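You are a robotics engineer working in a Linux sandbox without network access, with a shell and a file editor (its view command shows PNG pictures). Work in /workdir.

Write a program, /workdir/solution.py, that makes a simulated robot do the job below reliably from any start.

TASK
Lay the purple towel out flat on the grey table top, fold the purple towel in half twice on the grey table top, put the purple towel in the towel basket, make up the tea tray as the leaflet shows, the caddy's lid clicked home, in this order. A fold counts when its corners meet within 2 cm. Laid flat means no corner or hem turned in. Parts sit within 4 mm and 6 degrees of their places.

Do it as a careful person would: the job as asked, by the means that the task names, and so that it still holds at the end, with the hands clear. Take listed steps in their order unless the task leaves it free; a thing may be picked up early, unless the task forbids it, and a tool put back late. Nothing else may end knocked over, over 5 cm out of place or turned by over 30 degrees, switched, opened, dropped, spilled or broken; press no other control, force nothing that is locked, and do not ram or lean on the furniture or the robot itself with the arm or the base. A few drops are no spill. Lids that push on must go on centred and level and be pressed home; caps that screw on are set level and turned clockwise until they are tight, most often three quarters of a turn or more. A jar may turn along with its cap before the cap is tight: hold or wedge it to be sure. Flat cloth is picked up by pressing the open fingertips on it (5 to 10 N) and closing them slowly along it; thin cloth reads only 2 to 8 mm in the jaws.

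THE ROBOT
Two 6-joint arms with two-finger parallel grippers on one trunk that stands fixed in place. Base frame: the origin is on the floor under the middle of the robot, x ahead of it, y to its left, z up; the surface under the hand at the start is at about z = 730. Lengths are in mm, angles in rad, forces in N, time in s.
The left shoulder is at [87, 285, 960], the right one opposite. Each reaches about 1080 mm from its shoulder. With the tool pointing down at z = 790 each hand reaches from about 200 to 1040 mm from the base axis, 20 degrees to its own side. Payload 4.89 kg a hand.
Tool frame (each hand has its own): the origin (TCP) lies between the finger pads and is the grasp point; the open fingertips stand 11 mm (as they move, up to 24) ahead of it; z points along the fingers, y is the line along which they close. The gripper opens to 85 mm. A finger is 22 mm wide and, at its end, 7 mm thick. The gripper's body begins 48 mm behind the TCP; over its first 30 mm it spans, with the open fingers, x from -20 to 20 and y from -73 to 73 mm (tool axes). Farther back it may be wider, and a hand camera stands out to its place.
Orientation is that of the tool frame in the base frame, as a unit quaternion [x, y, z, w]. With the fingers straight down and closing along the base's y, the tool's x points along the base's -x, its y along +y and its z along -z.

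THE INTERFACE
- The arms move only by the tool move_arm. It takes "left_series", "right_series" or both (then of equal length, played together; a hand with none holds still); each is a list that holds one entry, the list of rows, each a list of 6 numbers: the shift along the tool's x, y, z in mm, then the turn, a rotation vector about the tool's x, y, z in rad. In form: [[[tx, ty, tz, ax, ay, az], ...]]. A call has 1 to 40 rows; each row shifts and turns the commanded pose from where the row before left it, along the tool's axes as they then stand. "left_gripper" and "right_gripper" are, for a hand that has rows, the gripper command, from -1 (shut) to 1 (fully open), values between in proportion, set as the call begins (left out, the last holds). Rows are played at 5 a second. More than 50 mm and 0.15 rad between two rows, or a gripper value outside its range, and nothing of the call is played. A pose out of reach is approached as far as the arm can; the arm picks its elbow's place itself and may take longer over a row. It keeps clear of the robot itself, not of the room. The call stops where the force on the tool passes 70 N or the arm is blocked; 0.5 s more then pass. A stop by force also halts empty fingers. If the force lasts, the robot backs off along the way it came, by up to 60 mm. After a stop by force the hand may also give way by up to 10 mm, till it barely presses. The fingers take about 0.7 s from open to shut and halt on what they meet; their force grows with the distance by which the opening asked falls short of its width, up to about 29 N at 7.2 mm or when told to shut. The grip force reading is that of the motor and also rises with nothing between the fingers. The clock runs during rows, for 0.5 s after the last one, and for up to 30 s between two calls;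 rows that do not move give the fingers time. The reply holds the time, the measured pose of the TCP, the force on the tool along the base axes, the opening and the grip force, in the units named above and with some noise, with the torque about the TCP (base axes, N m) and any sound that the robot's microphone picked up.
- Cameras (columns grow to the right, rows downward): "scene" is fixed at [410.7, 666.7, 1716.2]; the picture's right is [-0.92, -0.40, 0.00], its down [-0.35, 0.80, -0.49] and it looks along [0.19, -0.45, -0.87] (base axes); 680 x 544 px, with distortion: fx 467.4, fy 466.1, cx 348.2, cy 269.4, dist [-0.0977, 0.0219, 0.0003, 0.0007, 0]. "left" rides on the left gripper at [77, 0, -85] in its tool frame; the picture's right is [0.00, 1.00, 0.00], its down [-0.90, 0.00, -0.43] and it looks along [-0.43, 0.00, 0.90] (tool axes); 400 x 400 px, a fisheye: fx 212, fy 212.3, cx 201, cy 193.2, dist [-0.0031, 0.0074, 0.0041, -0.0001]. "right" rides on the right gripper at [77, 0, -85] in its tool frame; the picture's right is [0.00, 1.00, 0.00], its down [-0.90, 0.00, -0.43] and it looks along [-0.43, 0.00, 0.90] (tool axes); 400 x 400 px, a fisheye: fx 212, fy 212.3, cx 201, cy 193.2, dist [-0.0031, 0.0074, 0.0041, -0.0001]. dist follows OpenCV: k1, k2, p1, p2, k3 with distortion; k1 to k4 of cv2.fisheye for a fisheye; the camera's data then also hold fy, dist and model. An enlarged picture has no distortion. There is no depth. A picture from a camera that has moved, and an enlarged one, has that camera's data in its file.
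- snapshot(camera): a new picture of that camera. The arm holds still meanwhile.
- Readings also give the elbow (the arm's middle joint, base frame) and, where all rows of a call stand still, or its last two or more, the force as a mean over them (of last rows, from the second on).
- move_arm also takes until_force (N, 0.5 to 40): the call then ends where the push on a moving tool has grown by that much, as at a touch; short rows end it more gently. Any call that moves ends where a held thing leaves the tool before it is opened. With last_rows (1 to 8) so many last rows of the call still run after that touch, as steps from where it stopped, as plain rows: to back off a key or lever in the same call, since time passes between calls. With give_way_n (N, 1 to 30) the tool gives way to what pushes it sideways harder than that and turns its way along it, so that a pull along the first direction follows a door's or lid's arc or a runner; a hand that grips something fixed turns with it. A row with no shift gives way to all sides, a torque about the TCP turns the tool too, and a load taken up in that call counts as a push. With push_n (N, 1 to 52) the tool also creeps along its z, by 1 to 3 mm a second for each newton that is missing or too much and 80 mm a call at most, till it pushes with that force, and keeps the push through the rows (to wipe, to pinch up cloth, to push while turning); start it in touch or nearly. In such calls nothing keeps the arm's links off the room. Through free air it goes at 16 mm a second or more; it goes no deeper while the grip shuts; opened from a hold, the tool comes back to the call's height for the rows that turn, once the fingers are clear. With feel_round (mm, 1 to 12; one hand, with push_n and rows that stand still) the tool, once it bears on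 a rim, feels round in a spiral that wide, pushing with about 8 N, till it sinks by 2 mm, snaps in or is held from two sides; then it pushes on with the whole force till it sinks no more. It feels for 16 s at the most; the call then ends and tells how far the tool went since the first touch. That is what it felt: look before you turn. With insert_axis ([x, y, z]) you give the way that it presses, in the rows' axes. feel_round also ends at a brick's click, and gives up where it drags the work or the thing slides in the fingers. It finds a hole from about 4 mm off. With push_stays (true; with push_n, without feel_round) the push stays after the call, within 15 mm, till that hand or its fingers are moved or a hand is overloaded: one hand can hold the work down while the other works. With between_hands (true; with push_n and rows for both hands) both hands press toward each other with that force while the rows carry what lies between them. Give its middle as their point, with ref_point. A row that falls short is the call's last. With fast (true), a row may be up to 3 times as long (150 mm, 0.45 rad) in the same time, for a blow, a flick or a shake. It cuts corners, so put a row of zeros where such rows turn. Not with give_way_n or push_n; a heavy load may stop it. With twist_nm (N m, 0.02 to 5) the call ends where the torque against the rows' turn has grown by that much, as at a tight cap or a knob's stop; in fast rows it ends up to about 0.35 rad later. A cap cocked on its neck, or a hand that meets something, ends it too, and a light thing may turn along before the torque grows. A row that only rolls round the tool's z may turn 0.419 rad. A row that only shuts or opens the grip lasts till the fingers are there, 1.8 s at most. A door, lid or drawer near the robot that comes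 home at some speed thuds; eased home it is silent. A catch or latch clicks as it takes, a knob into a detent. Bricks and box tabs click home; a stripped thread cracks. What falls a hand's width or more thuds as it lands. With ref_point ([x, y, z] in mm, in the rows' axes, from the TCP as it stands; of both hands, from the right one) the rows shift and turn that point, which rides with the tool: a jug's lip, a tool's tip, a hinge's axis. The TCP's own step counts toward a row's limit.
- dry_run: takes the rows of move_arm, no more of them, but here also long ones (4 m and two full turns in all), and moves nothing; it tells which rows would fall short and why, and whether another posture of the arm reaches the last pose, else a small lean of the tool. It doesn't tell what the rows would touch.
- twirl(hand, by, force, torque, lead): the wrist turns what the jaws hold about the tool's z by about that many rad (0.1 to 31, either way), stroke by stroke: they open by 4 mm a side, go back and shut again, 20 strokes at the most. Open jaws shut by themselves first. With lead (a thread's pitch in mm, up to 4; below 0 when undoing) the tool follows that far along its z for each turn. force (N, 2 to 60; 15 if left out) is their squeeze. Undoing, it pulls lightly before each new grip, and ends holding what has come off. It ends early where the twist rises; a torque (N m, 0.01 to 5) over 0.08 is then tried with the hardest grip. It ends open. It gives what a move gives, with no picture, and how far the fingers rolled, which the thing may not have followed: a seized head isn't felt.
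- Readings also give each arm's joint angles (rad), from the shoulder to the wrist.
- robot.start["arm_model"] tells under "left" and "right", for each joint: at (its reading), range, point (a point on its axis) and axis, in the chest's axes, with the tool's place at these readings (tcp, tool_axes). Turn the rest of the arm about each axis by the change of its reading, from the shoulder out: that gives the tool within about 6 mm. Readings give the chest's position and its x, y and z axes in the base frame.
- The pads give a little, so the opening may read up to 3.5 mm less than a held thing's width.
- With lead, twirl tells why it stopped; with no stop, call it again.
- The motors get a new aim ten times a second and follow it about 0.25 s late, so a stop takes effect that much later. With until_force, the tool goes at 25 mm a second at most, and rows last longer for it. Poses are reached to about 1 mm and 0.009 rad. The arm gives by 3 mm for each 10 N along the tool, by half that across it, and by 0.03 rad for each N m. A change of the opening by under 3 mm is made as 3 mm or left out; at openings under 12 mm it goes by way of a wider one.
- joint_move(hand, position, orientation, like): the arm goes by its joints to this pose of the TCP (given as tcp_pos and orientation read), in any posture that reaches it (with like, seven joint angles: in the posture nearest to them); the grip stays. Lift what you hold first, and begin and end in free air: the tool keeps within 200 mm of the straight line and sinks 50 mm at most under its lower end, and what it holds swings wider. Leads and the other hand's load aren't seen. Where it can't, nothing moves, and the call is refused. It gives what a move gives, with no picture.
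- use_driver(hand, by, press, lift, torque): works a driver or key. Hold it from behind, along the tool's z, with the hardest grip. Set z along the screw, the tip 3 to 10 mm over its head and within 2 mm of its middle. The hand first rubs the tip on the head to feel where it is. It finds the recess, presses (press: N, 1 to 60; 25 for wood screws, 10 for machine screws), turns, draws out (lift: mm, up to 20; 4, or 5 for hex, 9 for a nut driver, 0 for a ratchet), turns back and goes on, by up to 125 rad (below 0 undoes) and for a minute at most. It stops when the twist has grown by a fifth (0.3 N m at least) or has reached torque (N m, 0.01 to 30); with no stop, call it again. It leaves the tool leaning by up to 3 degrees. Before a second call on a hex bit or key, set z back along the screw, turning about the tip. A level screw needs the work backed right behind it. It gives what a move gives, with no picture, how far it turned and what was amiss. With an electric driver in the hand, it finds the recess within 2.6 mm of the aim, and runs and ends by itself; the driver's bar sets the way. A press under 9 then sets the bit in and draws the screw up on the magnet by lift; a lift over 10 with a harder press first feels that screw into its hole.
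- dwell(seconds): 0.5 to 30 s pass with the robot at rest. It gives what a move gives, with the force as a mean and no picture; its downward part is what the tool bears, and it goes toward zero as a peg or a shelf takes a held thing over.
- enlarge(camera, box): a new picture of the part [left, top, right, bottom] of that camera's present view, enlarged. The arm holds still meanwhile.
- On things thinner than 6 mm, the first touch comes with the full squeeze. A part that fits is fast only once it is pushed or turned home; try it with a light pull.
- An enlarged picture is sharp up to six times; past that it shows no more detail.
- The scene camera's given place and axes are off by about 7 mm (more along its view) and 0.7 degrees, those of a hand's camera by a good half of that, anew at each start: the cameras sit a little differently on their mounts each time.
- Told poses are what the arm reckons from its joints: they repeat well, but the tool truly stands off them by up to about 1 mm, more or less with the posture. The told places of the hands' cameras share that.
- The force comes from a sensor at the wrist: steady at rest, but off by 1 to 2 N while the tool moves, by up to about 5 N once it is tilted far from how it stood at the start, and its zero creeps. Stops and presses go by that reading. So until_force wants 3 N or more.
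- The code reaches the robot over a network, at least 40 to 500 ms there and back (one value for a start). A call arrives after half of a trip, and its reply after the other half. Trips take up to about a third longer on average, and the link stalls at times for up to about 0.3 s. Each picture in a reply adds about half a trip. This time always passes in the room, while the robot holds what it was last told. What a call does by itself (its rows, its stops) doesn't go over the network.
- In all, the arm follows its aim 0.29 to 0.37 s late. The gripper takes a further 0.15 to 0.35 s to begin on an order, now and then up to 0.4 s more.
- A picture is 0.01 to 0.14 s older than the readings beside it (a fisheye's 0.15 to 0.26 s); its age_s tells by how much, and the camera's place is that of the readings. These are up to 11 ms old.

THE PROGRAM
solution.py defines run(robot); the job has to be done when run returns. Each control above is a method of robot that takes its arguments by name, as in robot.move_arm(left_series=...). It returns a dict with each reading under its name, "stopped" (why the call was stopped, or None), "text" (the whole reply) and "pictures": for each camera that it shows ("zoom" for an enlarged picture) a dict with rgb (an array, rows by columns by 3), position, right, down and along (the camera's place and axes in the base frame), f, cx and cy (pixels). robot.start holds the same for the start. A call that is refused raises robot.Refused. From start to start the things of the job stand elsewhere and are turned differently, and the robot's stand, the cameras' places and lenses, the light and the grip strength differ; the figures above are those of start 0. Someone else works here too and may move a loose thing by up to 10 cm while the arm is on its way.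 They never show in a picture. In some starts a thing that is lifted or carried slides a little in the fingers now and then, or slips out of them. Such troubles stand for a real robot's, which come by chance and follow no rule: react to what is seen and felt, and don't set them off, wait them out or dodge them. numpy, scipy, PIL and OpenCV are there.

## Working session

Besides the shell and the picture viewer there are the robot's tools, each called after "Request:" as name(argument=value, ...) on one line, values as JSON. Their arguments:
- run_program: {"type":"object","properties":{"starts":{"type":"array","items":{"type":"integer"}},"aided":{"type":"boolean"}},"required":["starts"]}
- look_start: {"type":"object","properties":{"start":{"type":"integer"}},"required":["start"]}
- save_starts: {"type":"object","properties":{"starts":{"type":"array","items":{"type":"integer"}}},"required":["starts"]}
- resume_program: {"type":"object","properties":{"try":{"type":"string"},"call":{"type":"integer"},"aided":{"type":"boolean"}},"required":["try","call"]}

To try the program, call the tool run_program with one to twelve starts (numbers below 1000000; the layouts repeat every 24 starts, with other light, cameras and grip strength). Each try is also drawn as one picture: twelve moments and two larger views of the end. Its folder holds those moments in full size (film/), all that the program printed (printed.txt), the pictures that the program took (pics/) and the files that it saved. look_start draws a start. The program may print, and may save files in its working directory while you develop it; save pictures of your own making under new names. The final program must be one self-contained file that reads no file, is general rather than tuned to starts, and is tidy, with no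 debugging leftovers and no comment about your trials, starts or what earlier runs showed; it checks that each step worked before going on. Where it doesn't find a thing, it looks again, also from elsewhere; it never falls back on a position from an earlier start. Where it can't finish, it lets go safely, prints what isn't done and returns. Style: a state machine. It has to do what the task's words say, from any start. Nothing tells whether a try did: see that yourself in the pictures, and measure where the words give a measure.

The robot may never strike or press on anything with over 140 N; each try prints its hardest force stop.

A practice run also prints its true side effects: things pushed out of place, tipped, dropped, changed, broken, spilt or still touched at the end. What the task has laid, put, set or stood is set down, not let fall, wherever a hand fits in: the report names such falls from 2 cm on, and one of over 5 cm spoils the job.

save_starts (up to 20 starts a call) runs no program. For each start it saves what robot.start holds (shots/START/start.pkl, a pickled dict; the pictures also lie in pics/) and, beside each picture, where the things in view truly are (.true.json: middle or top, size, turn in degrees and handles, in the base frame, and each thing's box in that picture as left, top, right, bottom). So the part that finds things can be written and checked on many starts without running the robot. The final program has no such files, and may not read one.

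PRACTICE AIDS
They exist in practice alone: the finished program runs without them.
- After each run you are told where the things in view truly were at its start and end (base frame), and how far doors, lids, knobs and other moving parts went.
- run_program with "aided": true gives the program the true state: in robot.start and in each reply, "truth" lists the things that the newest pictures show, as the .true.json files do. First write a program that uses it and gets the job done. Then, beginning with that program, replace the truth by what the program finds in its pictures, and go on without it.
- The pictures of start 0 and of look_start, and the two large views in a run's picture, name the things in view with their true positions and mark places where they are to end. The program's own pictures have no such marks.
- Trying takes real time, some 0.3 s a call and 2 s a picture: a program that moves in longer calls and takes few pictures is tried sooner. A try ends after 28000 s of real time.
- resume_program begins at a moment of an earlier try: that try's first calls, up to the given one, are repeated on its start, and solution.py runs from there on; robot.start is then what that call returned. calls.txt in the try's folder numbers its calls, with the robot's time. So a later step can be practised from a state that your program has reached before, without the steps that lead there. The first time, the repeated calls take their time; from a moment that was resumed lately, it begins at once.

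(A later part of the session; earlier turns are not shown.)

View /workdir/tmp/a.png

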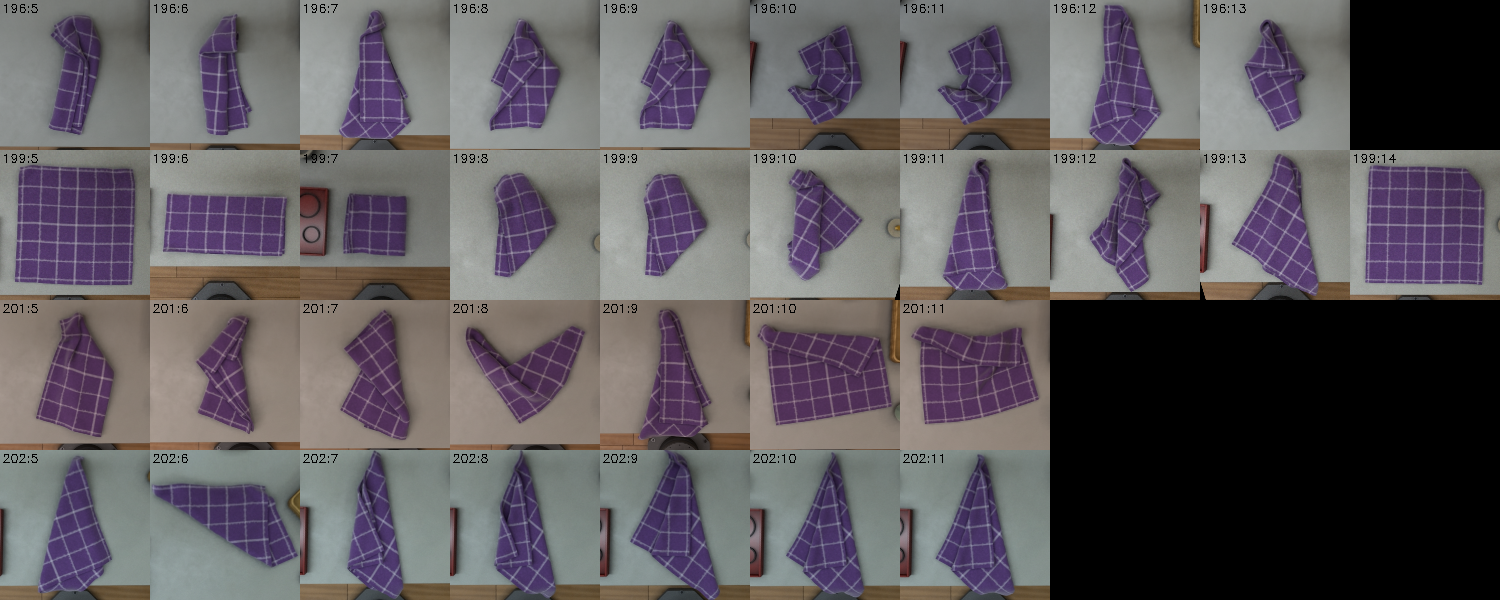

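```bash
cd /workdir; wc -l src/*.py; cat src/f_towel.py
```

```text
   217 src/a2_view.py
   223 src/a3_things.py
    94 src/a4_world.py
   151 src/a_geometry.py
   225 src/b_rig.py
   205 src/c_survey.py
   193 src/d_plan.py
   126 src/dev.py
   278 src/e_parts.py
   409 src/f_towel.py
   226 src/g_job.py
  2347 total
# --------------------------------------------------------------------- towel

def heap_tips(outline):
    """The outline's points that stand out most, as (sharpness, point, outward direction)."""
    low = outline.min(0) - 70
    mask = np.zeros((outline.max(0) - low + 70).astype(int)[::-1], np.float32)
    cv2.fillPoly(mask, [np.round(outline - low).astype(np.int32)], 1.0)

    def cloth_round(radius):
        offsets = ring(0, radius, 0, 150)[:, :2]
        x, y = np.moveaxis(np.round(outline[:, None] + offsets - low).astype(int), -1, 0)
        return mask[y, x], offsets

    near, offsets = cloth_round(30)
    sharpness = 1 - near.mean(1) - cloth_round(65)[0].mean(1)
    tips = []
    for index in np.argsort(-sharpness):
        if sharpness[index] > 0.1 and all(distance(outline[index], tip[1]) > 45 for tip in tips):
            tips.append((sharpness[index], outline[index], -unit(near[index] @ offsets)))
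    return tips[:6]


def rectangle_corners(outline, slack):
    """The corners of a four-sided outline, from near left round by near right; None if one is missing."""
    centre, _, angle = cv2.minAreaRect(outline.astype(np.float32))
    angle = wrap(angle, 90)
    corners = []
    for signs in np.array([(-1, 1), (-1, -1), (1, -1), (1, 1)]):
        points = turned(outline - centre, -angle) * signs
        inward = points[points.sum(1).argmax()] - points
        hems = [points[(np.abs(inward[:, axis]) < slack) & (np.abs(inward[:, 1 - axis] - 22) < 14), axis]
                for axis in (0, 1)]
        if min(map(len, hems)) < 10:
            return None
        corners.append(centre + turned([np.median(hem) for hem in hems] * signs, angle))
    return np.array(corners)


def disorder(view, corners, z):
    """How much of the pattern inside a rectangle runs askew, in its worst quarter."""
    u, v = np.meshgrid(*[np.linspace(0.06, 0.94, 96)] * 2)
    points = np.stack([(1 - u) * (1 - v), u * (1 - v), u * v, (1 - u) * v], -1) @ corners
    light = cv2.GaussianBlur(view.sample(view.tones[..., 1], at_height(points, TABLE_Z + z)), (0, 0), 1.3)
    along, across = np.gradient(light)
    tensor = cv2.GaussianBlur(np.dstack([along * across, along ** 2 + across ** 2]), (0, 0), 2)
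    tensor[..., 0] = 2 * np.abs(tensor[..., 0])
    quarters = cv2.resize(tensor, (2, 2), interpolation=cv2.INTER_AREA)
    return float((quarters[..., 0] / quarters[..., 1]).max())


def side_lengths(corners):
    """The lengths of the near, right, far and left side."""
    return np.linalg.norm(corners - np.roll(corners, -1, 0), axis=1)


def corner_axes(corners):
    """The directions away from the robot and to the left, along a rectangle's sides."""
    left = unit(corners[0] - corners[1] + corners[3] - corners[2]
                + turned(corners[3] - corners[0] + corners[2] - corners[1], 90))
    return turned(left, -90), left


class Towel:
    """Spreads, folds and stows the towel."""

    NEAR_HEM = 34.0
    HANDS_APART = 248.0
    PAD_BEARING = 10.0
    # By the number of folds: the height of the edges, and the limits of the width and the depth.
    FORMS = [(5, (302, 332), (302, 332)), (10, (300, 338), (145, 164)), (14, (145, 180), (145, 174))]

    def __init__(self, rig, world):
        self.rig, self.world = rig, world
        self.zone = None
        self.holders = []
        self.folds = 0
        self.spreads = 0
        self.pairs_in_a_row = 0
        self.inset = 26.0
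        self.loose_corner = None

    def middle(self):
        return (self.world.towel.min(0) + self.world.towel.max(0)) / 2

    def look(self, centre):
        """Take the towel's outline from a picture that shows all of it."""
        rig, world = self.rig, self.world
        for radius, height in ((225, 430), (260, 490), (260, 490)):
            view = rig.look(rig.nearer(centre), centre, radius, height)
            outline, whole = towel_outline(view, centre, TABLE_Z + self.FORMS[self.folds][0], world.tray)
            if outline is None:
                break
            world.towel = outline
            if whole:
                KEEP(view, outline)
                return view
            centre = self.middle()
        raise Trouble("the towel is not where it was")

    def corners(self):
        return rectangle_corners(self.world.towel, 22 if self.folds else 12)

    def tidy(self, view, corners):
        """Whether the towel lies as it should after its folds, with nothing turned in."""
        outline = self.world.towel
        z, widths, depths = self.FORMS[self.folds]
        sides = side_lengths(corners)
        NOTE("tidy?", self.folds, corners.round().tolist(), sides, depth_inside(outline, corners),
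             area(outline) / area(corners), disorder(view, corners, z))
        if self.in_basket():
            widths = depths = (140, 186)
        return (all(low < length < high for length, (low, high) in zip(sides, (widths, depths) * 2))
                and depth_inside(outline, corners).min() > -13 - 3 * self.folds
                and area(outline) > 0.94 * area(corners)
                and disorder(view, corners, z) < 0.32)

    def overhang(self):
        """How far the towel stands out over the basket's rim."""
        basket = self.world.basket
        return box_gap(self.world.towel, basket, basket[3], BASKET_HALF).max()

    def in_basket(self):
        return self.overhang() < 15

    def approach(self, poses, width, start, push):
        """Come down on the cloth with open fingers until they press on it."""
        rig = self.rig
        rig.travel({side: shifted(pose, UP * 70) for side, pose in poses.items()}, grip=width)
        rig.move({side: [shifted(pose, UP * start)] for side, pose in poses.items()}, speed=120)
        rig.grip(poses, width, wait=3 + int(start / 3), push_n=push)
        self.holders = sorted({*self.holders, *poses})

    def pinch_hems(self, hems, width, inset, thickness, push=8):
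        """Pinch all layers at (point, outward, yaw): the outer finger slides on the table, the inner one stays on top."""
        rig = self.rig

        def pose(side, opening):
            point, outward, yaw = hems[side]
            middle = point - outward * (inset - max(opening, 8) / 2)
            for tilt in np.linspace(np.arcsin(min(max(0.35, thickness / 23), thickness / (opening + 7))), 0, 20):
                tip = at_height(middle, TABLE_Z + (opening / 2 + 7) * np.sin(tilt))
                tilted = tip_pose(tip, opening, wrap(yaw), 0, -np.degrees(tilt) * (heading(yaw + 90) @ outward))
                if rig.arms[side].reaches(tilted):
                    break
            return tilted

        self.approach({side: pose(side, width) for side in hems}, width, 4, push)
        widths = width * np.array([1, 0.66, 0.38, 0] if width < 50 else [1, 0.72, 0.5, 0.3, 0])
        for before, after in zip(widths, widths[1:]):
            steps = {side: (pose(side, after) - pose(side, before)) * [1, 1, 0, 1, 1, 1] for side in hems}
            self.brush({side: [rig.pose(side) + step] for side, step in steps.items()}, grip=after, wait=1,
                       speed=1.7 * max(2, *(np.linalg.norm(step[:2]) for step in steps.values())), push_n=push)
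        self.tighten(hems, push)
        self.check_hold()

    def tighten(self, sides, push):
        """Soft cloth can halt the fingers before they squeeze; easing them and shutting again cures that."""
        for _ in range(2):
            weak = [side for side in sides if self.rig.squeeze(side) < 8]
            if weak:
                before = [(self.rig.width(side), self.rig.squeeze(side)) for side in weak]
                self.rig.grip(weak, 3.4, wait=5, push_n=push)
                self.rig.grip(weak, 0, wait=2, push_n=push)
                NOTE("tightened", before, [(self.rig.width(side), self.rig.squeeze(side)) for side in weak])

    def check_hold(self):
        if any(self.rig.width(side) < 1.5 for side in self.holders):
            raise Slip("the towel is not between the fingers")

    def brush(self, paths, **options):
        """Move open fingers on or off the cloth, which can feel to the hand like a slip."""
        try:
            self.rig.move(paths, **options)
        except Slip:
            self.rig.move(paths, **options)

    def lift_off(self, paths, **options):
        self.holders = []
        self.brush(paths, speed=120, **options)

    def let_go(self, rise=80):
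        poses = {side: self.rig.pose(side) for side in self.holders}
        self.rig.grip(poses, max(30, *map(self.rig.width, poses)))
        self.lift_off({side: [shifted(pose, UP * rise)] for side, pose in poses.items()})

    def lay_down(self):
        """After trouble, put a towel that is still held on the folding place."""
        if not self.holders:
            return
        if max(self.rig.pose(side)[2] for side in self.holders) > 900:
            self.lay_out(self.HANDS_APART - 30)
        else:
            self.rig.move({side: [with_height(self.rig.pose(side), min(self.rig.pose(side)[2], TABLE_Z + 70))]
                           for side in self.holders}, speed=100)
            self.let_go()

    def tip_grips(self):
        """Poses for both hands on the tips that most likely are neighbouring corners, else for one hand on a tip.

        Laid out by one corner, the towel forms a long cone that shows the next corner at a hem's length from its tip.
        """
        rig, world, outline = self.rig, self.world, self.world.towel
        discs, share = world.discs(without="towel"), area(outline) / TOWEL_SIDE ** 2
        cone = share < 0.6 and np.ptp(outline[:, 0]) > 350

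        def options(side, inset):
            for sharpness, tip, outward in heap_tips(outline):
                yaw = bearing(outward) + (-90 if side == "left" else 90)
                pose = tip_pose(at_height(tip - outward * inset, TABLE_Z + 6), 46, wrap(yaw))
                if (rig.arms[side].reaches(pose) and abs(pose[3]) < 135 and pose[0] + 26 * outward[0] > world.front
                        and world.clearance(discs, pose, 46) > 3):
                    yield sharpness, tip, pose

        pairs = []
        for (a, left_tip, left), (b, right_tip, right) in product(*(options(side, self.inset) for side in SIDES)):
            if cone:
                likely = (262 < distance(left_tip, right_tip) < 314 and left[1] > right[1]
                          and max(left_tip[0], right_tip[0]) > outline[:, 0].max() - 15)
            else:
                likely = (left[1] - right[1] > 130 and distance(left, right) < TOWEL_SIDE - 15
                          and (not self.spreads or share > 0.72 and self.pairs_in_a_row < (5 if share > 0.9 else 2)))
            # Unless the bulk lies on the robot's side of the pair, laying it out turns the held hem over.
            overturns = (outline.mean(0) - right[:2]) @ turned(unit(left[:2] - right[:2]), 90) < -25
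            if likely:
                pairs.append((a + b + distance(left, right) / 1500 - 0.4 * overturns, left, right))
        if pairs:
            return dict(zip(SIDES, max(pairs, key=lambda pair: pair[0])[1:]))
        # Farther in from the tip, the fingers take only the uppermost of several layers.
        inset = 48 if self.folds or self.spreads % 3 == 2 and not self.pairs_in_a_row else self.inset
        best = self.loose_corner if self.folds == 2 else (0, outline[:, 1].mean())
        singles = [(sharpness - distance(tip, best) / 1500 - abs(pose[3]) / 2000, side, pose)
                   for side in SIDES for sharpness, tip, pose in options(side, inset)]
        if not singles:
            raise Trouble("no corner of the towel can be reached")
        _, side, pose = max(singles, key=lambda single: single[0])
        return {side: pose}

    def side_by_side(self, x, y, z, splay, apart):
        """Poses for the holding hands round a point, turned toward each other by the splay."""
        signs = (1, -1) if len(self.holders) == 2 else (0,)
        return {side: np.array([x, y + sign * apart / 2, z, -sign * splay, 0, 0])
                for side, sign in zip(self.holders, signs)}

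    def lead(self, stations, apart, **options):
        poses = [self.side_by_side(*station, apart) for station in stations]
        return self.rig.move({side: [each[side] for each in poses] for side in self.holders}, **options)

    def pinch_tips(self, grips):
        """Pinch the cloth at the poses and try the hold with a short lift; a poor hold is let go again."""
        rig = self.rig
        poses = list(grips.values())
        # Hands that are far apart close in on each other, so as not to stretch the cloth between them.
        give = unit(at_height(poses[-1] - poses[0], 0.0)) * 0.35 * (distance(poses[0], poses[-1]) > 255)
        self.approach(grips, 46, 16, 7)
        for before, after in ((46, 25), (25, 12), (12, 0)):
            self.brush({side: [shifted(rig.pose(side), sign * give * (before - after))]
                        for side, sign in zip(grips, (1, -1))}, speed=12, grip=after, wait=2, push_n=7)
        self.tighten(grips, 7)
        low = {side: [shifted(rig.pose(side), UP * 3)] for side in grips}
        rig.move({side: [shifted(rig.pose(side), UP * 40)] for side in grips}, speed=80, wait=2)
        firm = all(rig.width(side) > 2.9 and rig.squeeze(side) > 5 for side in grips)
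        NOTE("pinched", [(rig.width(side), rig.squeeze(side)) for side in grips])
        self.inset = 26.0 if firm else 34.0
        if not firm:
            rig.move(low, speed=80)
            self.let_go()
        return firm

    def spread(self):
        """Lift the towel by two corners and draw it onto the table over the front edge. Gives where it lies then."""
        rig, grips = self.rig, self.tip_grips()
        rig.rest(*set(SIDES) - set(grips))
        self.folds = 0
        if not self.pinch_tips(grips):
            return self.middle()
        self.spreads += 1
        self.pairs_in_a_row = self.pairs_in_a_row + 1 if len(grips) == 2 else 0
        poses = [rig.pose(side) for side in grips]
        above = (*(np.mean(poses, 0)[:2] - [40, 0]), 1120 if len(grips) == 2 else 1230, 0)
        apart = min(distance(poses[0], poses[-1]), self.HANDS_APART)
        self.lead([above], apart, speed=140)
        if len(grips) == 2:
            taut = self.lead([above], self.HANDS_APART, until_force=5)
            apart = distance(rig.pose("left"), rig.pose("right")) - 10 * taut
        self.check_hold()
        self.lay_out(apart)
        return self.zone

    def lay_out(self, apart):
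        front, y = self.world.front, self.zone[1]
        high = max(self.rig.pose(side)[2] for side in self.holders)
        far = front + self.NEAR_HEM + 147 + self.HANDS_APART / 2
        self.lead([(front - 40, y, high, 0), (front - 40, y, 950, 0)], apart, speed=200, wait=2)
        self.lead([(front + 62, y, 860, 0), (front + 162, y, 800, 22), (far, y, 775, 45), (far, y, 760, 45)],
                  apart, speed=125)
        self.smooth_corners()
        self.let_go()

    def smooth_corners(self):
        """Open the fingers so that the inner ones hold the cloth down and the outer ones stroke the corners flat."""
        rig = self.rig
        outward = {side: at_height(heading(rig.pose(side)[3] + (90 if side == "left" else -90)), 0.0)
                   for side in self.holders}
        for before, after in ((6, 22), (22, 46)):
            rig.move({side: [shifted(rig.pose(side), outward[side] * (after - before) / 2)] for side in outward},
                     grip=after, wait=1, speed=(after - before) * 0.85)

    def flip(self, flips, rise, lift=80):
        """Lead the pinched hems over in an arc. Flips are (start, end, yaw, lean) by hand."""
        self.rig.move({side: [tip_pose(at_height(start + (end - start) * (1 - np.cos(angle)) / 2,
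                                                 TABLE_Z + 12 + rise * angle / np.pi + TUNE("h", 100) * np.sin(angle)),
                                       0, yaw, lean) for angle in np.linspace(0, np.pi, 12)[1:]]
                       for side, (start, end, yaw, lean) in flips.items()})
        self.check_hold()
        self.folds += 1
        self.let_go(lift)

    def fold_first(self, corners):
        """Both hands bring the far corners onto the near ones.

        The upper layer goes a little to the left, as it will be the inner one of the second fold.
        """
        away, left = corner_axes(corners)
        hems, flips = {}, {}
        for side, far, near, sign, short in (("left", 3, 0, 1, TUNE("f1l", 38)), ("right", 2, 1, -1, TUNE("f1r", 59))):
            inward = -left * sign * 20
            hems[side] = (corners[far] + inward, away, bearing(away) - 90 * sign)
            flips[side] = (corners[far] + inward - away * 30,
                           corners[near] + inward + away * short + left * TUNE("skew", 9),
                           hems[side][2], 0)
        self.pinch_hems(hems, 40, 34, 4)
        self.flip(flips, TUNE("z1", 4))

    def fold_second(self, corners):
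        """Both hands, one behind the other, bring the right end of the strip onto the left one."""
        away, left = corner_axes(corners)
        hems, flips = {}, {}
        for side, start, end, inward, lean in (("right", 1, 0, TUNE("in2", 25), 25), ("left", 2, 3, -22, 0)):
            hems[side] = (corners[start] + away * inward, -left, bearing(away))
            flips[side] = (hems[side][0] + left * 32, corners[end] + away * (inward + TUNE("x2", 4)) - left * TUNE("f2", 45),
                           bearing(away), lean)
        self.rig.rest("left")
        self.pinch_hems({"right": hems["right"]}, 44, 36, 8)
        start, _, yaw, lean = flips["right"]
        self.rig.go("right", tip_pose(at_height(start, TABLE_Z + 12), 0, yaw, lean))
        self.pinch_hems({"left": hems["left"]}, 44, 36, 8)
        self.flip(flips, TUNE("z2", 14), 50)
        self.loose_corner = corners[0]
        # The right hand is under the left forearm and leaves sideways.
        self.rig.move({"left": [shifted(self.rig.pose("left"), UP * 70)],
                       "right": [shifted(self.rig.pose("right"), (0, -220, 10))]})

    def open_corner(self, corners):
        """The folded towel's corner at which its four corners meet, and the direction from there to its middle."""
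        corner = min(corners, key=lambda each: distance(each, self.loose_corner))
        return corner, unit(corners.mean(0) - corner)

    def turn_pad(self, corners):
        """Slide the folded towel round under open fingertips until its open corner points at the robot."""
        rig = self.rig
        corner, inward = self.open_corner(corners)
        turn, goal = wrap(self.PAD_BEARING - bearing(inward)), self.zone + [-10, -55]
        for side, half_turn in product(SIDES[::-1], (0, 180)):
            start = tip_pose(at_height(corners.mean(0), TABLE_Z + 5), 74, bearing(inward) + half_turn)
            way = np.linspace(start, [*goal, start[2], start[3] + turn, 0, 0], 4)
            if all(map(rig.arms[side].reaches, way)):
                break
        else:
            raise Trouble("the folded towel cannot be reached")
        rig.make_way(side, *way)
        rig.travel({side: shifted(start, UP * 35)}, grip=74)
        rig.go(side, start, until_force=4)
        rig.go(side, *[with_height(pose, rig.pose(side)[2]) for pose in way[1:]], speed=50, push_n=6, wait=1)
        self.loose_corner = goal - heading(self.PAD_BEARING) * distance(corner, start)
        self.lift_off({side: [shifted(rig.pose(side), UP * 60)]}, grip=FULL_OPEN)
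        return goal

    def landing(self):
        """The path on which the right hand lays the hanging towel along one of the basket's diagonals."""
        basket, arm = self.world.basket, self.rig.arms["right"]
        stations = ((150, 252), (150, 165), (118, 116), (76, 73), (38, 42), (0, 22))
        paths = []
        for direction in wrap(basket[3] + 45 + 90 * np.arange(4)):
            path = [tip_pose(at_height(basket[:2] + heading(direction) * (ahead - 58), TABLE_Z + height),
                             12, direction - 90, 0, 25) for ahead, height in stations]
            short = max(distance(pose, arm.within(pose)) for pose in path)
            if short < 60 and all(arm.reaches(arm.within(pose), 0) for pose in path):
                paths.append((3 * short + abs(direction - self.PAD_BEARING), path))
        if not paths:
            raise Trouble("the basket cannot be reached")
        return min(paths, key=lambda path: path[0])[1]

    def stow(self, corners):
        """Lift the folded towel by its four corners and lay it into the basket."""
        rig, side, path = self.rig, "right", self.landing()
        corner, inward = self.open_corner(corners)
        rig.rest(OTHER[side])
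        self.pinch_hems({side: (corner, -inward, bearing(inward) - 90)}, 76, 62, 12, 16)
        rig.go(side, *[tip_pose(at_height(corner + inward * ahead, TABLE_Z + height), 12, bearing(inward) - 90, 0, roll)
                       for ahead, height, roll in ((65, 28, 30), (72, 68, 25), (90, 138, 25), (100, 248, 25))],
               speed=100, wait=3)
        self.check_hold()
        rig.go(side, path[0], speed=130, wait=3)
        self.check_hold()
        rig.go(side, *path[1:], speed=80, wait=1)
        self.loose_corner = rig.pose(side)[:2]
        rig.grip([side], 30)
        clear = backed_off(rig.pose(side), 55)
        self.lift_off({side: [clear, shifted(clear, UP * 60)]})
```

```bash
cd /workdir; cat src/g_job.py src/dev.py exp/full.py mk.sh
```

```text
# ----------------------------------------------------------------------- job

class Job:
    """The state machine: each state does one step, checks it and names the next state."""

    MOST_VISITS = {"survey": 16, "make_room": 40, "spread": 14, "turn_pad": 6, "assemble": 45, "recover": 30}

    def __init__(self, robot):
        self.rig, self.world = Rig(robot), World()
        self.surveyor = Surveyor(self.rig, self.world)
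        self.planner = Planner(self.rig, self.world)
        self.mover = Mover(self.rig, self.world)
        self.towel = Towel(self.rig, self.world)
        self.failures = (Trouble, robot.Refused, ArithmeticError, LookupError, ValueError, cv2.error)
        self.corners = None
        self.tray_home = None
        self.stowed = False

    def run(self, state="survey"):
        visits = Counter()
        while state:
            visits[state] += 1
            if visits[state] > self.MOST_VISITS.get(state, 60):
                print(f"Giving up: too many tries at '{state}'.")
                break
            STATE(self, state)
            try:
                state = getattr(self, state)()
            except Replan as reason:
                print(f"Planning anew: {reason}.")
            except self.failures as reason:
                print(f"Trouble in '{state}': {reason}.")
                NOTE("TROUBLE", state, reason, TRACE(reason))
                state = "recover"
        self.finish()

    # States

    def survey(self):
        missing = self.surveyor.survey()
        NOTE("missing", missing)
        if self.stowed:
            return "return_tray"
        if "towel" in missing:
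            raise Trouble("the towel was not found")
        return "make_room"

    def make_room(self):
        """Clear the folding place, one part at a time, and slide the tray aside if need be."""
        world, towel = self.world, self.towel
        towel.look(towel.middle())
        towel.zone, shift = self.choose_folding_place()
        NOTE("zone", towel.zone, shift)

        hand = towel.landing()[-1]

        def gap(points):
            return np.min([box_gap(points, towel.zone, 0, np.full(2, TOWEL_SIDE / 2)) - 48,
                           -depth_inside(world.towel, points[:, :2]) - 35, self.tray_lane(points, shift),
                           segment_gap(points, hand, backed_off(hand, 150)) - 50], 0)

        self.clear(gap)
        if shift:
            self.surveyor.measure_tray()
            if self.tray_home is None:
                self.tray_home = world.tray
            self.mover.slide_tray(shift)
            self.surveyor.measure_tray()
        return self.judge_towel(towel.middle())

    def judge_towel(self, centre):
        """Look at the towel and name the state that it needs next."""
        view = self.towel.look(centre)
        self.corners = self.towel.corners()
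        tidy = self.corners is not None and self.towel.tidy(view, self.corners)
        if forced := JUDGED(self, tidy):
            return forced
        if not tidy:
            return "spread"
        if self.towel.in_basket():
            self.stowed = True
            return "return_tray"
        if self.towel.folds < 2:
            return ("fold_first", "fold_second")[self.towel.folds]
        inward = self.towel.open_corner(self.corners)[1]
        return "stow" if abs(bearing(inward) - Towel.PAD_BEARING) < 20 else "turn_pad"

    def spread(self):
        return self.judge_towel(self.towel.spread())

    def fold_first(self):
        self.towel.fold_first(self.corners)
        return self.judge_towel(self.corners.T @ [3, 3, 1, 1] / 8)

    def fold_second(self):
        self.towel.fold_second(self.corners)
        return self.judge_towel(self.corners.T @ [3, 1, 1, 3] / 8)

    def turn_pad(self):
        return self.judge_towel(self.towel.turn_pad(self.corners))

    def stow(self):
        self.world.basket = self.surveyor.measure("basket", self.world.basket)
        self.towel.stow(self.corners)
        return self.judge_towel(self.world.basket[:2])

    def return_tray(self):
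        world = self.world
        self.surveyor.measure_tray()
        if self.tray_home is not None:
            shift = self.tray_home[1] - world.tray[1]
            if abs(shift) > 12:
                self.clear(lambda points: self.tray_lane(points, shift))
                self.mover.slide_tray(shift)
                return "return_tray"
            self.tray_home = None
        return "assemble"

    def assemble(self):
        """Make one move toward the leaflet's next step."""
        world, planner = self.world, self.planner
        step = next((step for step in LEAFLET if not world.seated(step)), None)
        if step is None:
            return "inspect"
        seat = world.seat(step)
        parts = sorted((part for part in world.loose_parts() if upright(part.kind) == step.kind),
                       key=lambda part: distance(part.place, seat))
        if not parts:
            raise Trouble(f"the {step.kind} was not found")
        self.clear(lambda points: box_gap(points, world.tray, world.tray[3], TRAY_HALF - 12))
        move = first(planner.to_seat(part, seat) for part in parts)
        if move and move.part.kind in LYING:
            NOTE("stand up", move.part.kind, move.part.place, move.side, move.grasp.at(move.part.place))
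            self.mover.stand_up(move)
            return "assemble"
        if move:
            NOTE("seat", move.part.kind, move.part.place, move.side, move.grasp.at(move.part.place), move.target)
            self.mover.seat(move, step)
            move.part.step = step
            self.surveyor.measure_tray()
            self.surveyor.check_seat(move.part)
            return "assemble"
        move = first(planner.to_spot(part, seat=seat) for part in parts) or first(map(planner.away_from, parts))
        if move is None:
            raise Trouble(f"the {step.kind} cannot be reached")
        NOTE("relay", move.part.kind, move.part.place, move.side, move.grasp.at(move.part.place), move.target)
        self.mover.park(move)
        return "assemble"

    def inspect(self):
        """A last look at the finished tray."""
        if not all(map(self.world.seated, LEAFLET)):
            return "assemble"
        self.surveyor.measure_tray()
        for part in self.world.top_parts():
            self.surveyor.check_seat(part)
        return None

    def recover(self):
        """Put down whatever is held and take the hands out, so that the table can be read anew."""
        for step in (self.towel.lay_down, self.mover.put_back, self.rig.withdraw):
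            try:
                step()
            except self.failures as reason:
                print(f"Trouble while recovering: {reason}.")
        self.towel.holders, self.mover.holding = [], None
        return "survey"

    def finish(self):
        self.recover()
        try:
            self.rig.rest(*SIDES)
        except self.failures as reason:
            print(f"The hands did not reach their rest: {reason}.")
        undone = ["the towel"] * (not self.stowed) + [step.kind for step in LEAFLET if not self.world.seated(step)]
        print("Not done: " + ", ".join(undone) + "." if undone else "The job is done.")

    # Helpers

    def choose_folding_place(self):
        """Where the towel will lie flat, and how far the tray has to make room for it."""
        world, half = self.world, np.full(2, TOWEL_SIDE / 2)
        x = world.front + Towel.NEAR_HEM + half[0]
        tray, basket = wall_discs(world.tray, TRAY_HALF, 20), wall_discs(world.basket, BASKET_HALF, 28)
        away = np.sign(world.tray[1] - world.basket[1])
        choices = []
        for shift, y in product(away * np.arange(0, 200, 10), np.arange(world.right + 200, world.left - 200, 5)):
            zone = np.array([x, y])
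            spare = min(box_gap(tray[:, :2] + [0, shift], zone, 0, half).min() - 22,
                        box_gap(basket, zone, 0, half).min() - 42)
            if spare > -12 and all(self.rig.arms[side].reaches(np.array([x + half[0], y + sign * half[1], 760, 0, 0, 0]))
                                  for side, sign in zip(SIDES, (1, -1))):
                crowd = sum(box_gap(part.place, zone, 0, half) < 78 for part in world.loose_parts())
                choices.append((100 * (shift != 0) + abs(shift) + 12 * crowd - 3 * min(spare, 12) - 10 * min(spare, 0), y, shift))
        if not choices:
            raise Trouble("there is no room to spread the towel")
        _, y, shift = min(choices)
        return np.array([x, y]), shift

    def tray_lane(self, points, shift):
        """How far points are from what the tray and the hand need to slide by a shift."""
        tray = self.world.tray
        if not shift:
            return anywhere(points)
        gaps = [box_gap(points, tray[:2] + [0, shift * share], tray[3], TRAY_HALF) - 12 for share in (0.5, 1)]
        hand = tray[:2] + [0, shift + np.sign(shift) * 120]
        return np.min([*gaps, np.linalg.norm(points[:, :2] - hand, axis=1) - 60], 0)

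    def clear(self, gap):
        """Park the loose parts that reach into a region, given by the distance from it."""
        for _ in range(len(LEAFLET) + 1):
            in_the_way = [part for part in self.world.loose_parts() if (gap(part.discs()) < part.discs()[:, 2]).any()]
            if not in_the_way:
                return
            in_the_way.sort(key=lambda part: -part.place[1])
            move = first(plan(part, lambda points: gap(points) - 8)
                         for plan in (self.planner.to_spot, self.planner.away_from) for part in in_the_way)
            if move is None:
                break
            NOTE("park", move.part.kind, move.part.place, move.side, move.grasp.at(move.part.place), move.target)
            self.mover.park(move)
        raise Trouble(f"the {in_the_way[0].kind} cannot be moved out of the way")


def run(robot):
    Job(robot).run()
# ======================= DEV ONLY =======================
import json, os, pickle, time, sys
def start_no():
    try: return int(os.getcwd().split('start')[-1])
    except Exception: return 0
LOG=open('log.txt','a') if 'runs' in os.getcwd() else sys.stdout
def log(*a):
    np.set_printoptions(precision=1,suppress=True,linewidth=200)
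    print(*a,file=LOG,flush=True)
class Spy:
    """wraps robot: logs calls, keeps truth"""
    def __init__(s,robot):
        s.robot=robot; s.start=robot.start; s.Refused=robot.Refused; s.truth={}; s.n=s.n0=0; s.note(robot.start); s.t0=time.time()
    def note(s,r):
        L=r.get('truth') or []
        for n in {t['name'] for t in L}:
            new=[t for t in L if t['name']==n]
            if n=='celadon cup' and len(new)==1 and n in s.truth:
                old=sorted(s.truth[n],key=lambda t:distance(t['centre'],new[0]['centre']))
                if len(old)==2: new=new+old[1:]
                elif distance(old[0]['centre'],new[0]['centre'])>50: new=new+old
            s.truth[n]=new
    def __getattr__(s,name):
        f=getattr(s.robot,name)
        def g(**k):
            r=f(**k); s.n+=1; s.note(r); s.last=r
            if name=='move_arm':
                for h in SIDES:
                    if h+'_series' in k:
                        p=pose_from(r[h+'_tcp_pos'],Rotation.from_quat(r[h+'_orientation']).as_matrix())
                        log(f"   #{s.n} {r['clock']} {h[0]} {np.round(p,1).tolist()} F{r[h+'_contact_force']} w{r[h+'_grip_width']} g{r[h+'_grip_force']} j{r[h+'_joint angles'][6]*57.3:.0f}",{a:b for a,b in k.items() if not a.endswith(('series','gripper'))} or '',(r['stopped'] or '')[:90],[l[:300] for l in r['text'].split('\n') if l.split(':')[0] not in r] or '')
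            else: log(f'   #{s.n} {name} {k}')
            return r
        return g
def keep(name,view,**extra):
    with open(name+'.pkl','wb') as f: pickle.dump(dict(picture={k:v for k,v in view.picture.items() if k!='rgb'},png=cv2.imencode('.png',view.rgb)[1],**extra),f)
def NOTE(*a): log('  *',*[round(float(x),2) if isinstance(x,(float,np.floating)) else x for x in a])
NAMES={'teapot':'clay teapot','strainer':'tea strainer','teapot lid':'clay teapot lid','caddy':'copper caddy','inner lid':'inner caddy lid','outer lid':'outer caddy lid','cup':'celadon cup','sweet':'wrapped sweet','tray':'lacquer tea tray','basket':'towel basket'}
def true_place(spy,kind,near):
    L=spy.truth.get(NAMES[upright(kind)])
    if not L: return None
    t=min(L,key=lambda t:distance(t['centre'],near)); c=np.array(t['centre'][:2],float)
    if kind=='teapot': c-=turned([-10,-21.5],t['yaw'])
    return np.array([*c,t['foot_top_z'][0],t['yaw'],t['tilt']])
KN=[0]
def KEEP(view,outline): KN[0]+=1; keep(f'towel{KN[0]}',view,outline=outline,grey=view.grey,position=view.position,axes=view.axes)
TUNES={}
def TUNE(k,v): return TUNES.get(k,v)
def towel_truth(spy,label):
    t=spy.truth['purple towel'][0]; k=np.array(t['own_corners']); log('TOWEL',label,k.astype(int).tolist(),t['lies_open'],t['top_z']); return k
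def world_errors(spy,world):
    for kind,p in [('tray',world.tray),('basket',world.basket)]+[(q.kind,q.place) for q in world.parts]:
        t=true_place(spy,kind,p)
        if t is not None: log('  err',kind,p,t[:2]-p[:2],round(wrap(t[3]-p[3],90 if kind=='basket' else 360),1) if kind in('tray','basket','teapot','sweet') else '')
def dump_state(job,name='state.pkl'):
    w=job.world; d={k:v for k,v in vars(w).items() if k!='parts'}
    d['parts']=[(p.kind,p.place,None if p.step is None else [i for i,s in enumerate(LEAFLET) if s is p.step][0]) for p in w.parts]
    pickle.dump((d,job.rig.mounts,job.rig.greys,job.towel.zone,job.tray_home,job.towel.folds,job.stowed,job.corners,[job.towel.loose_corner]),open(name,'wb'))
def load_state(job,state):
    d,job.rig.mounts,job.rig.greys,job.towel.zone,job.tray_home,job.towel.folds,job.stowed,job.corners=state[:8]; job.towel.loose_corner=state[8][0] if len(state)>8 and state[8] and state[8][0] is not None else np.zeros(2)
    vars(job.world).update(d); job.world.parts=[Part(k,np.array(p),None if i is None else LEAFLET[i]) for k,p,i in d['parts']]
    job.rig.arms['right'].right_limit=job.world.right+30; job.surveyor.calibrated=set(SIDES)

SPY=[None]
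def spread_of(k): return max(distance(a,b) for a in k for b in k)
def STATE(job,state):
    spy=SPY[0]
    if spy.n-spy.n0>TUNE('calls',750): raise RuntimeError('dev call limit')
    log(f'=== {state} call {spy.n} real {time.time()-spy.t0:.0f}')
    if job.world.tray is not None:
        try: dump_state(job,f'state{spy.n}.pkl')
        except Exception as e: log('dump',e)
def JUDGED(job,tidy):
    spy=SPY[0]
    if 'purple towel' in spy.truth:
        t=spy.truth['purple towel'][0]; k=np.array(t['own_corners'])
        log('TOWEL folds',job.towel.folds,'ok' if tidy else 'BAD','spread %.0f'%spread_of(k),k.astype(int).tolist(),t['lies_open'],t['top_z'])
    if tidy and job.towel.folds==TUNE('undo',-1):
        TUNES['undo']=-1; log('UNDO'); return 'spread'
    if tidy and not job.towel.folds and job.towel.spreads<TUNE('respread',0): return 'spread'
    if not tidy and TUNE('skip',0) and (job.towel.spreads>=TUNE('skip',0) or job.towel.overhang()<40):
        log('SKIP towel'); job.stowed=True; return 'return_tray'
def KEEP_PART(view,part,seat,found):
    KN[0]+=1; spy=SPY[0]; t=true_place(spy,part.kind,seat); tt=true_place(spy,'tray',seat)
    keep(f'part{KN[0]}',view,kind=part.kind,seat=seat,found=found,true=t,grey=view.grey,position=view.position,axes=view.axes)
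    if t is not None and tt is not None:
        s=local_point(tt[:4],(*part.step.seat,0)); log('PART',part.kind,'true off',t[:2]-s[:2],'z',t[2],'yaw',round(wrap(t[3]-tt[3]),1),'tilt',t[4],'tray err',tt[:2]-SPY[1].world.tray[:2])
def resumed(robot):
    spy=Spy(robot); spy.n=spy.n0=CALL0
    pics={h:spy.snapshot(camera=h)['pictures'][h] for h in SIDES}
    r=spy.move_arm(left_series=[[[0.]*6]],right_series=[[[0.]*6]])
    spy.start={**r,'pictures':pics,'arm_model':MODEL}
    job=Job(spy); SPY[:]=[spy,job]; load_state(job,SAVED); return spy,job
def dev_run(robot,at=None):
    import traceback
    if at: spy,job=resumed(robot)
    else: spy=Spy(robot); job=Job(spy); SPY[:]=[spy,job]
    job.MOST_VISITS={**job.MOST_VISITS,'survey':TUNE('surveys',5)}
    if TUNE('only','')=='tray': job.stowed=True
    if TUNE('only','')=='towel': job.return_tray=lambda: None
    try: job.run(*([at] if at else []))
    except Exception: log(traceback.format_exc()); print(traceback.format_exc())
    log('real',time.time()-spy.t0)
def KEEP_FAIL(view,kind,place):
    KN[0]+=1; keep(f'fail{KN[0]}',view,kind=kind,place=place,grey=view.grey,position=view.position,axes=view.axes); log('saved fail',KN[0])
def TRUE_OFF(kind,expected,pose):
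    t=true_place(SPY[0],kind,expected)
    return '' if t is None else ('true',turned(t[:3]-expected[:3],-pose[3]),'tilt',t[4])

def shot(spy,side,name,target=None,radius=60):
    rig=SPY[1].rig
    v=rig.picture(side,np.array(target,float),radius); cv2.imwrite(name+'.png',np.ascontiguousarray(v.rgb[...,::-1])); return v
def rel(spy,label):
    t=spy.truth['purple towel'][0]; k=np.array(t['own_corners'])
    log('CORNERS',label,'spread %.0f'%spread_of(k),k[0].astype(int).tolist(),(k[1:]-k[0]).astype(int).tolist(),t['lies_open'],t['top_z'],'mid',t['centre']); return k
def peek(spy,label):
    spy.snapshot(camera='scene'); return rel(spy,label)
def watch(side,target,az,dist,elev):
    rig=SPY[1].rig
    cam=np.array(target,float)-dist*np.array([*(heading(az)*np.cos(np.radians(elev))),-np.sin(np.radians(elev))])
    pose=np.array([*cam,az,90-elev-25.5,0]); pose=shifted(pose,-tool_axes(pose)@CAMERA_ON_TOOL)
    log('watch',pose,rig.arms[side].reaches(pose)); rig.travel({side:pose},grip=85,wait=3)
def TRACE(e):
    import traceback
    return '' if isinstance(e,Trouble) else 'UNEXPECTED '+traceback.format_exc()

def run(robot):
    TUNES.update(surveys=5,skip=4,calls=800)
    dev_run(robot)
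#!/bin/bash
# dev build: core modules + dev + experiment
cd /workdir; cat $(ls src/[a-z]*_*.py | LC_ALL=C sort -t_ -k1,1) src/dev.py "$@" > solution.py; python3 -c "import solution"
```

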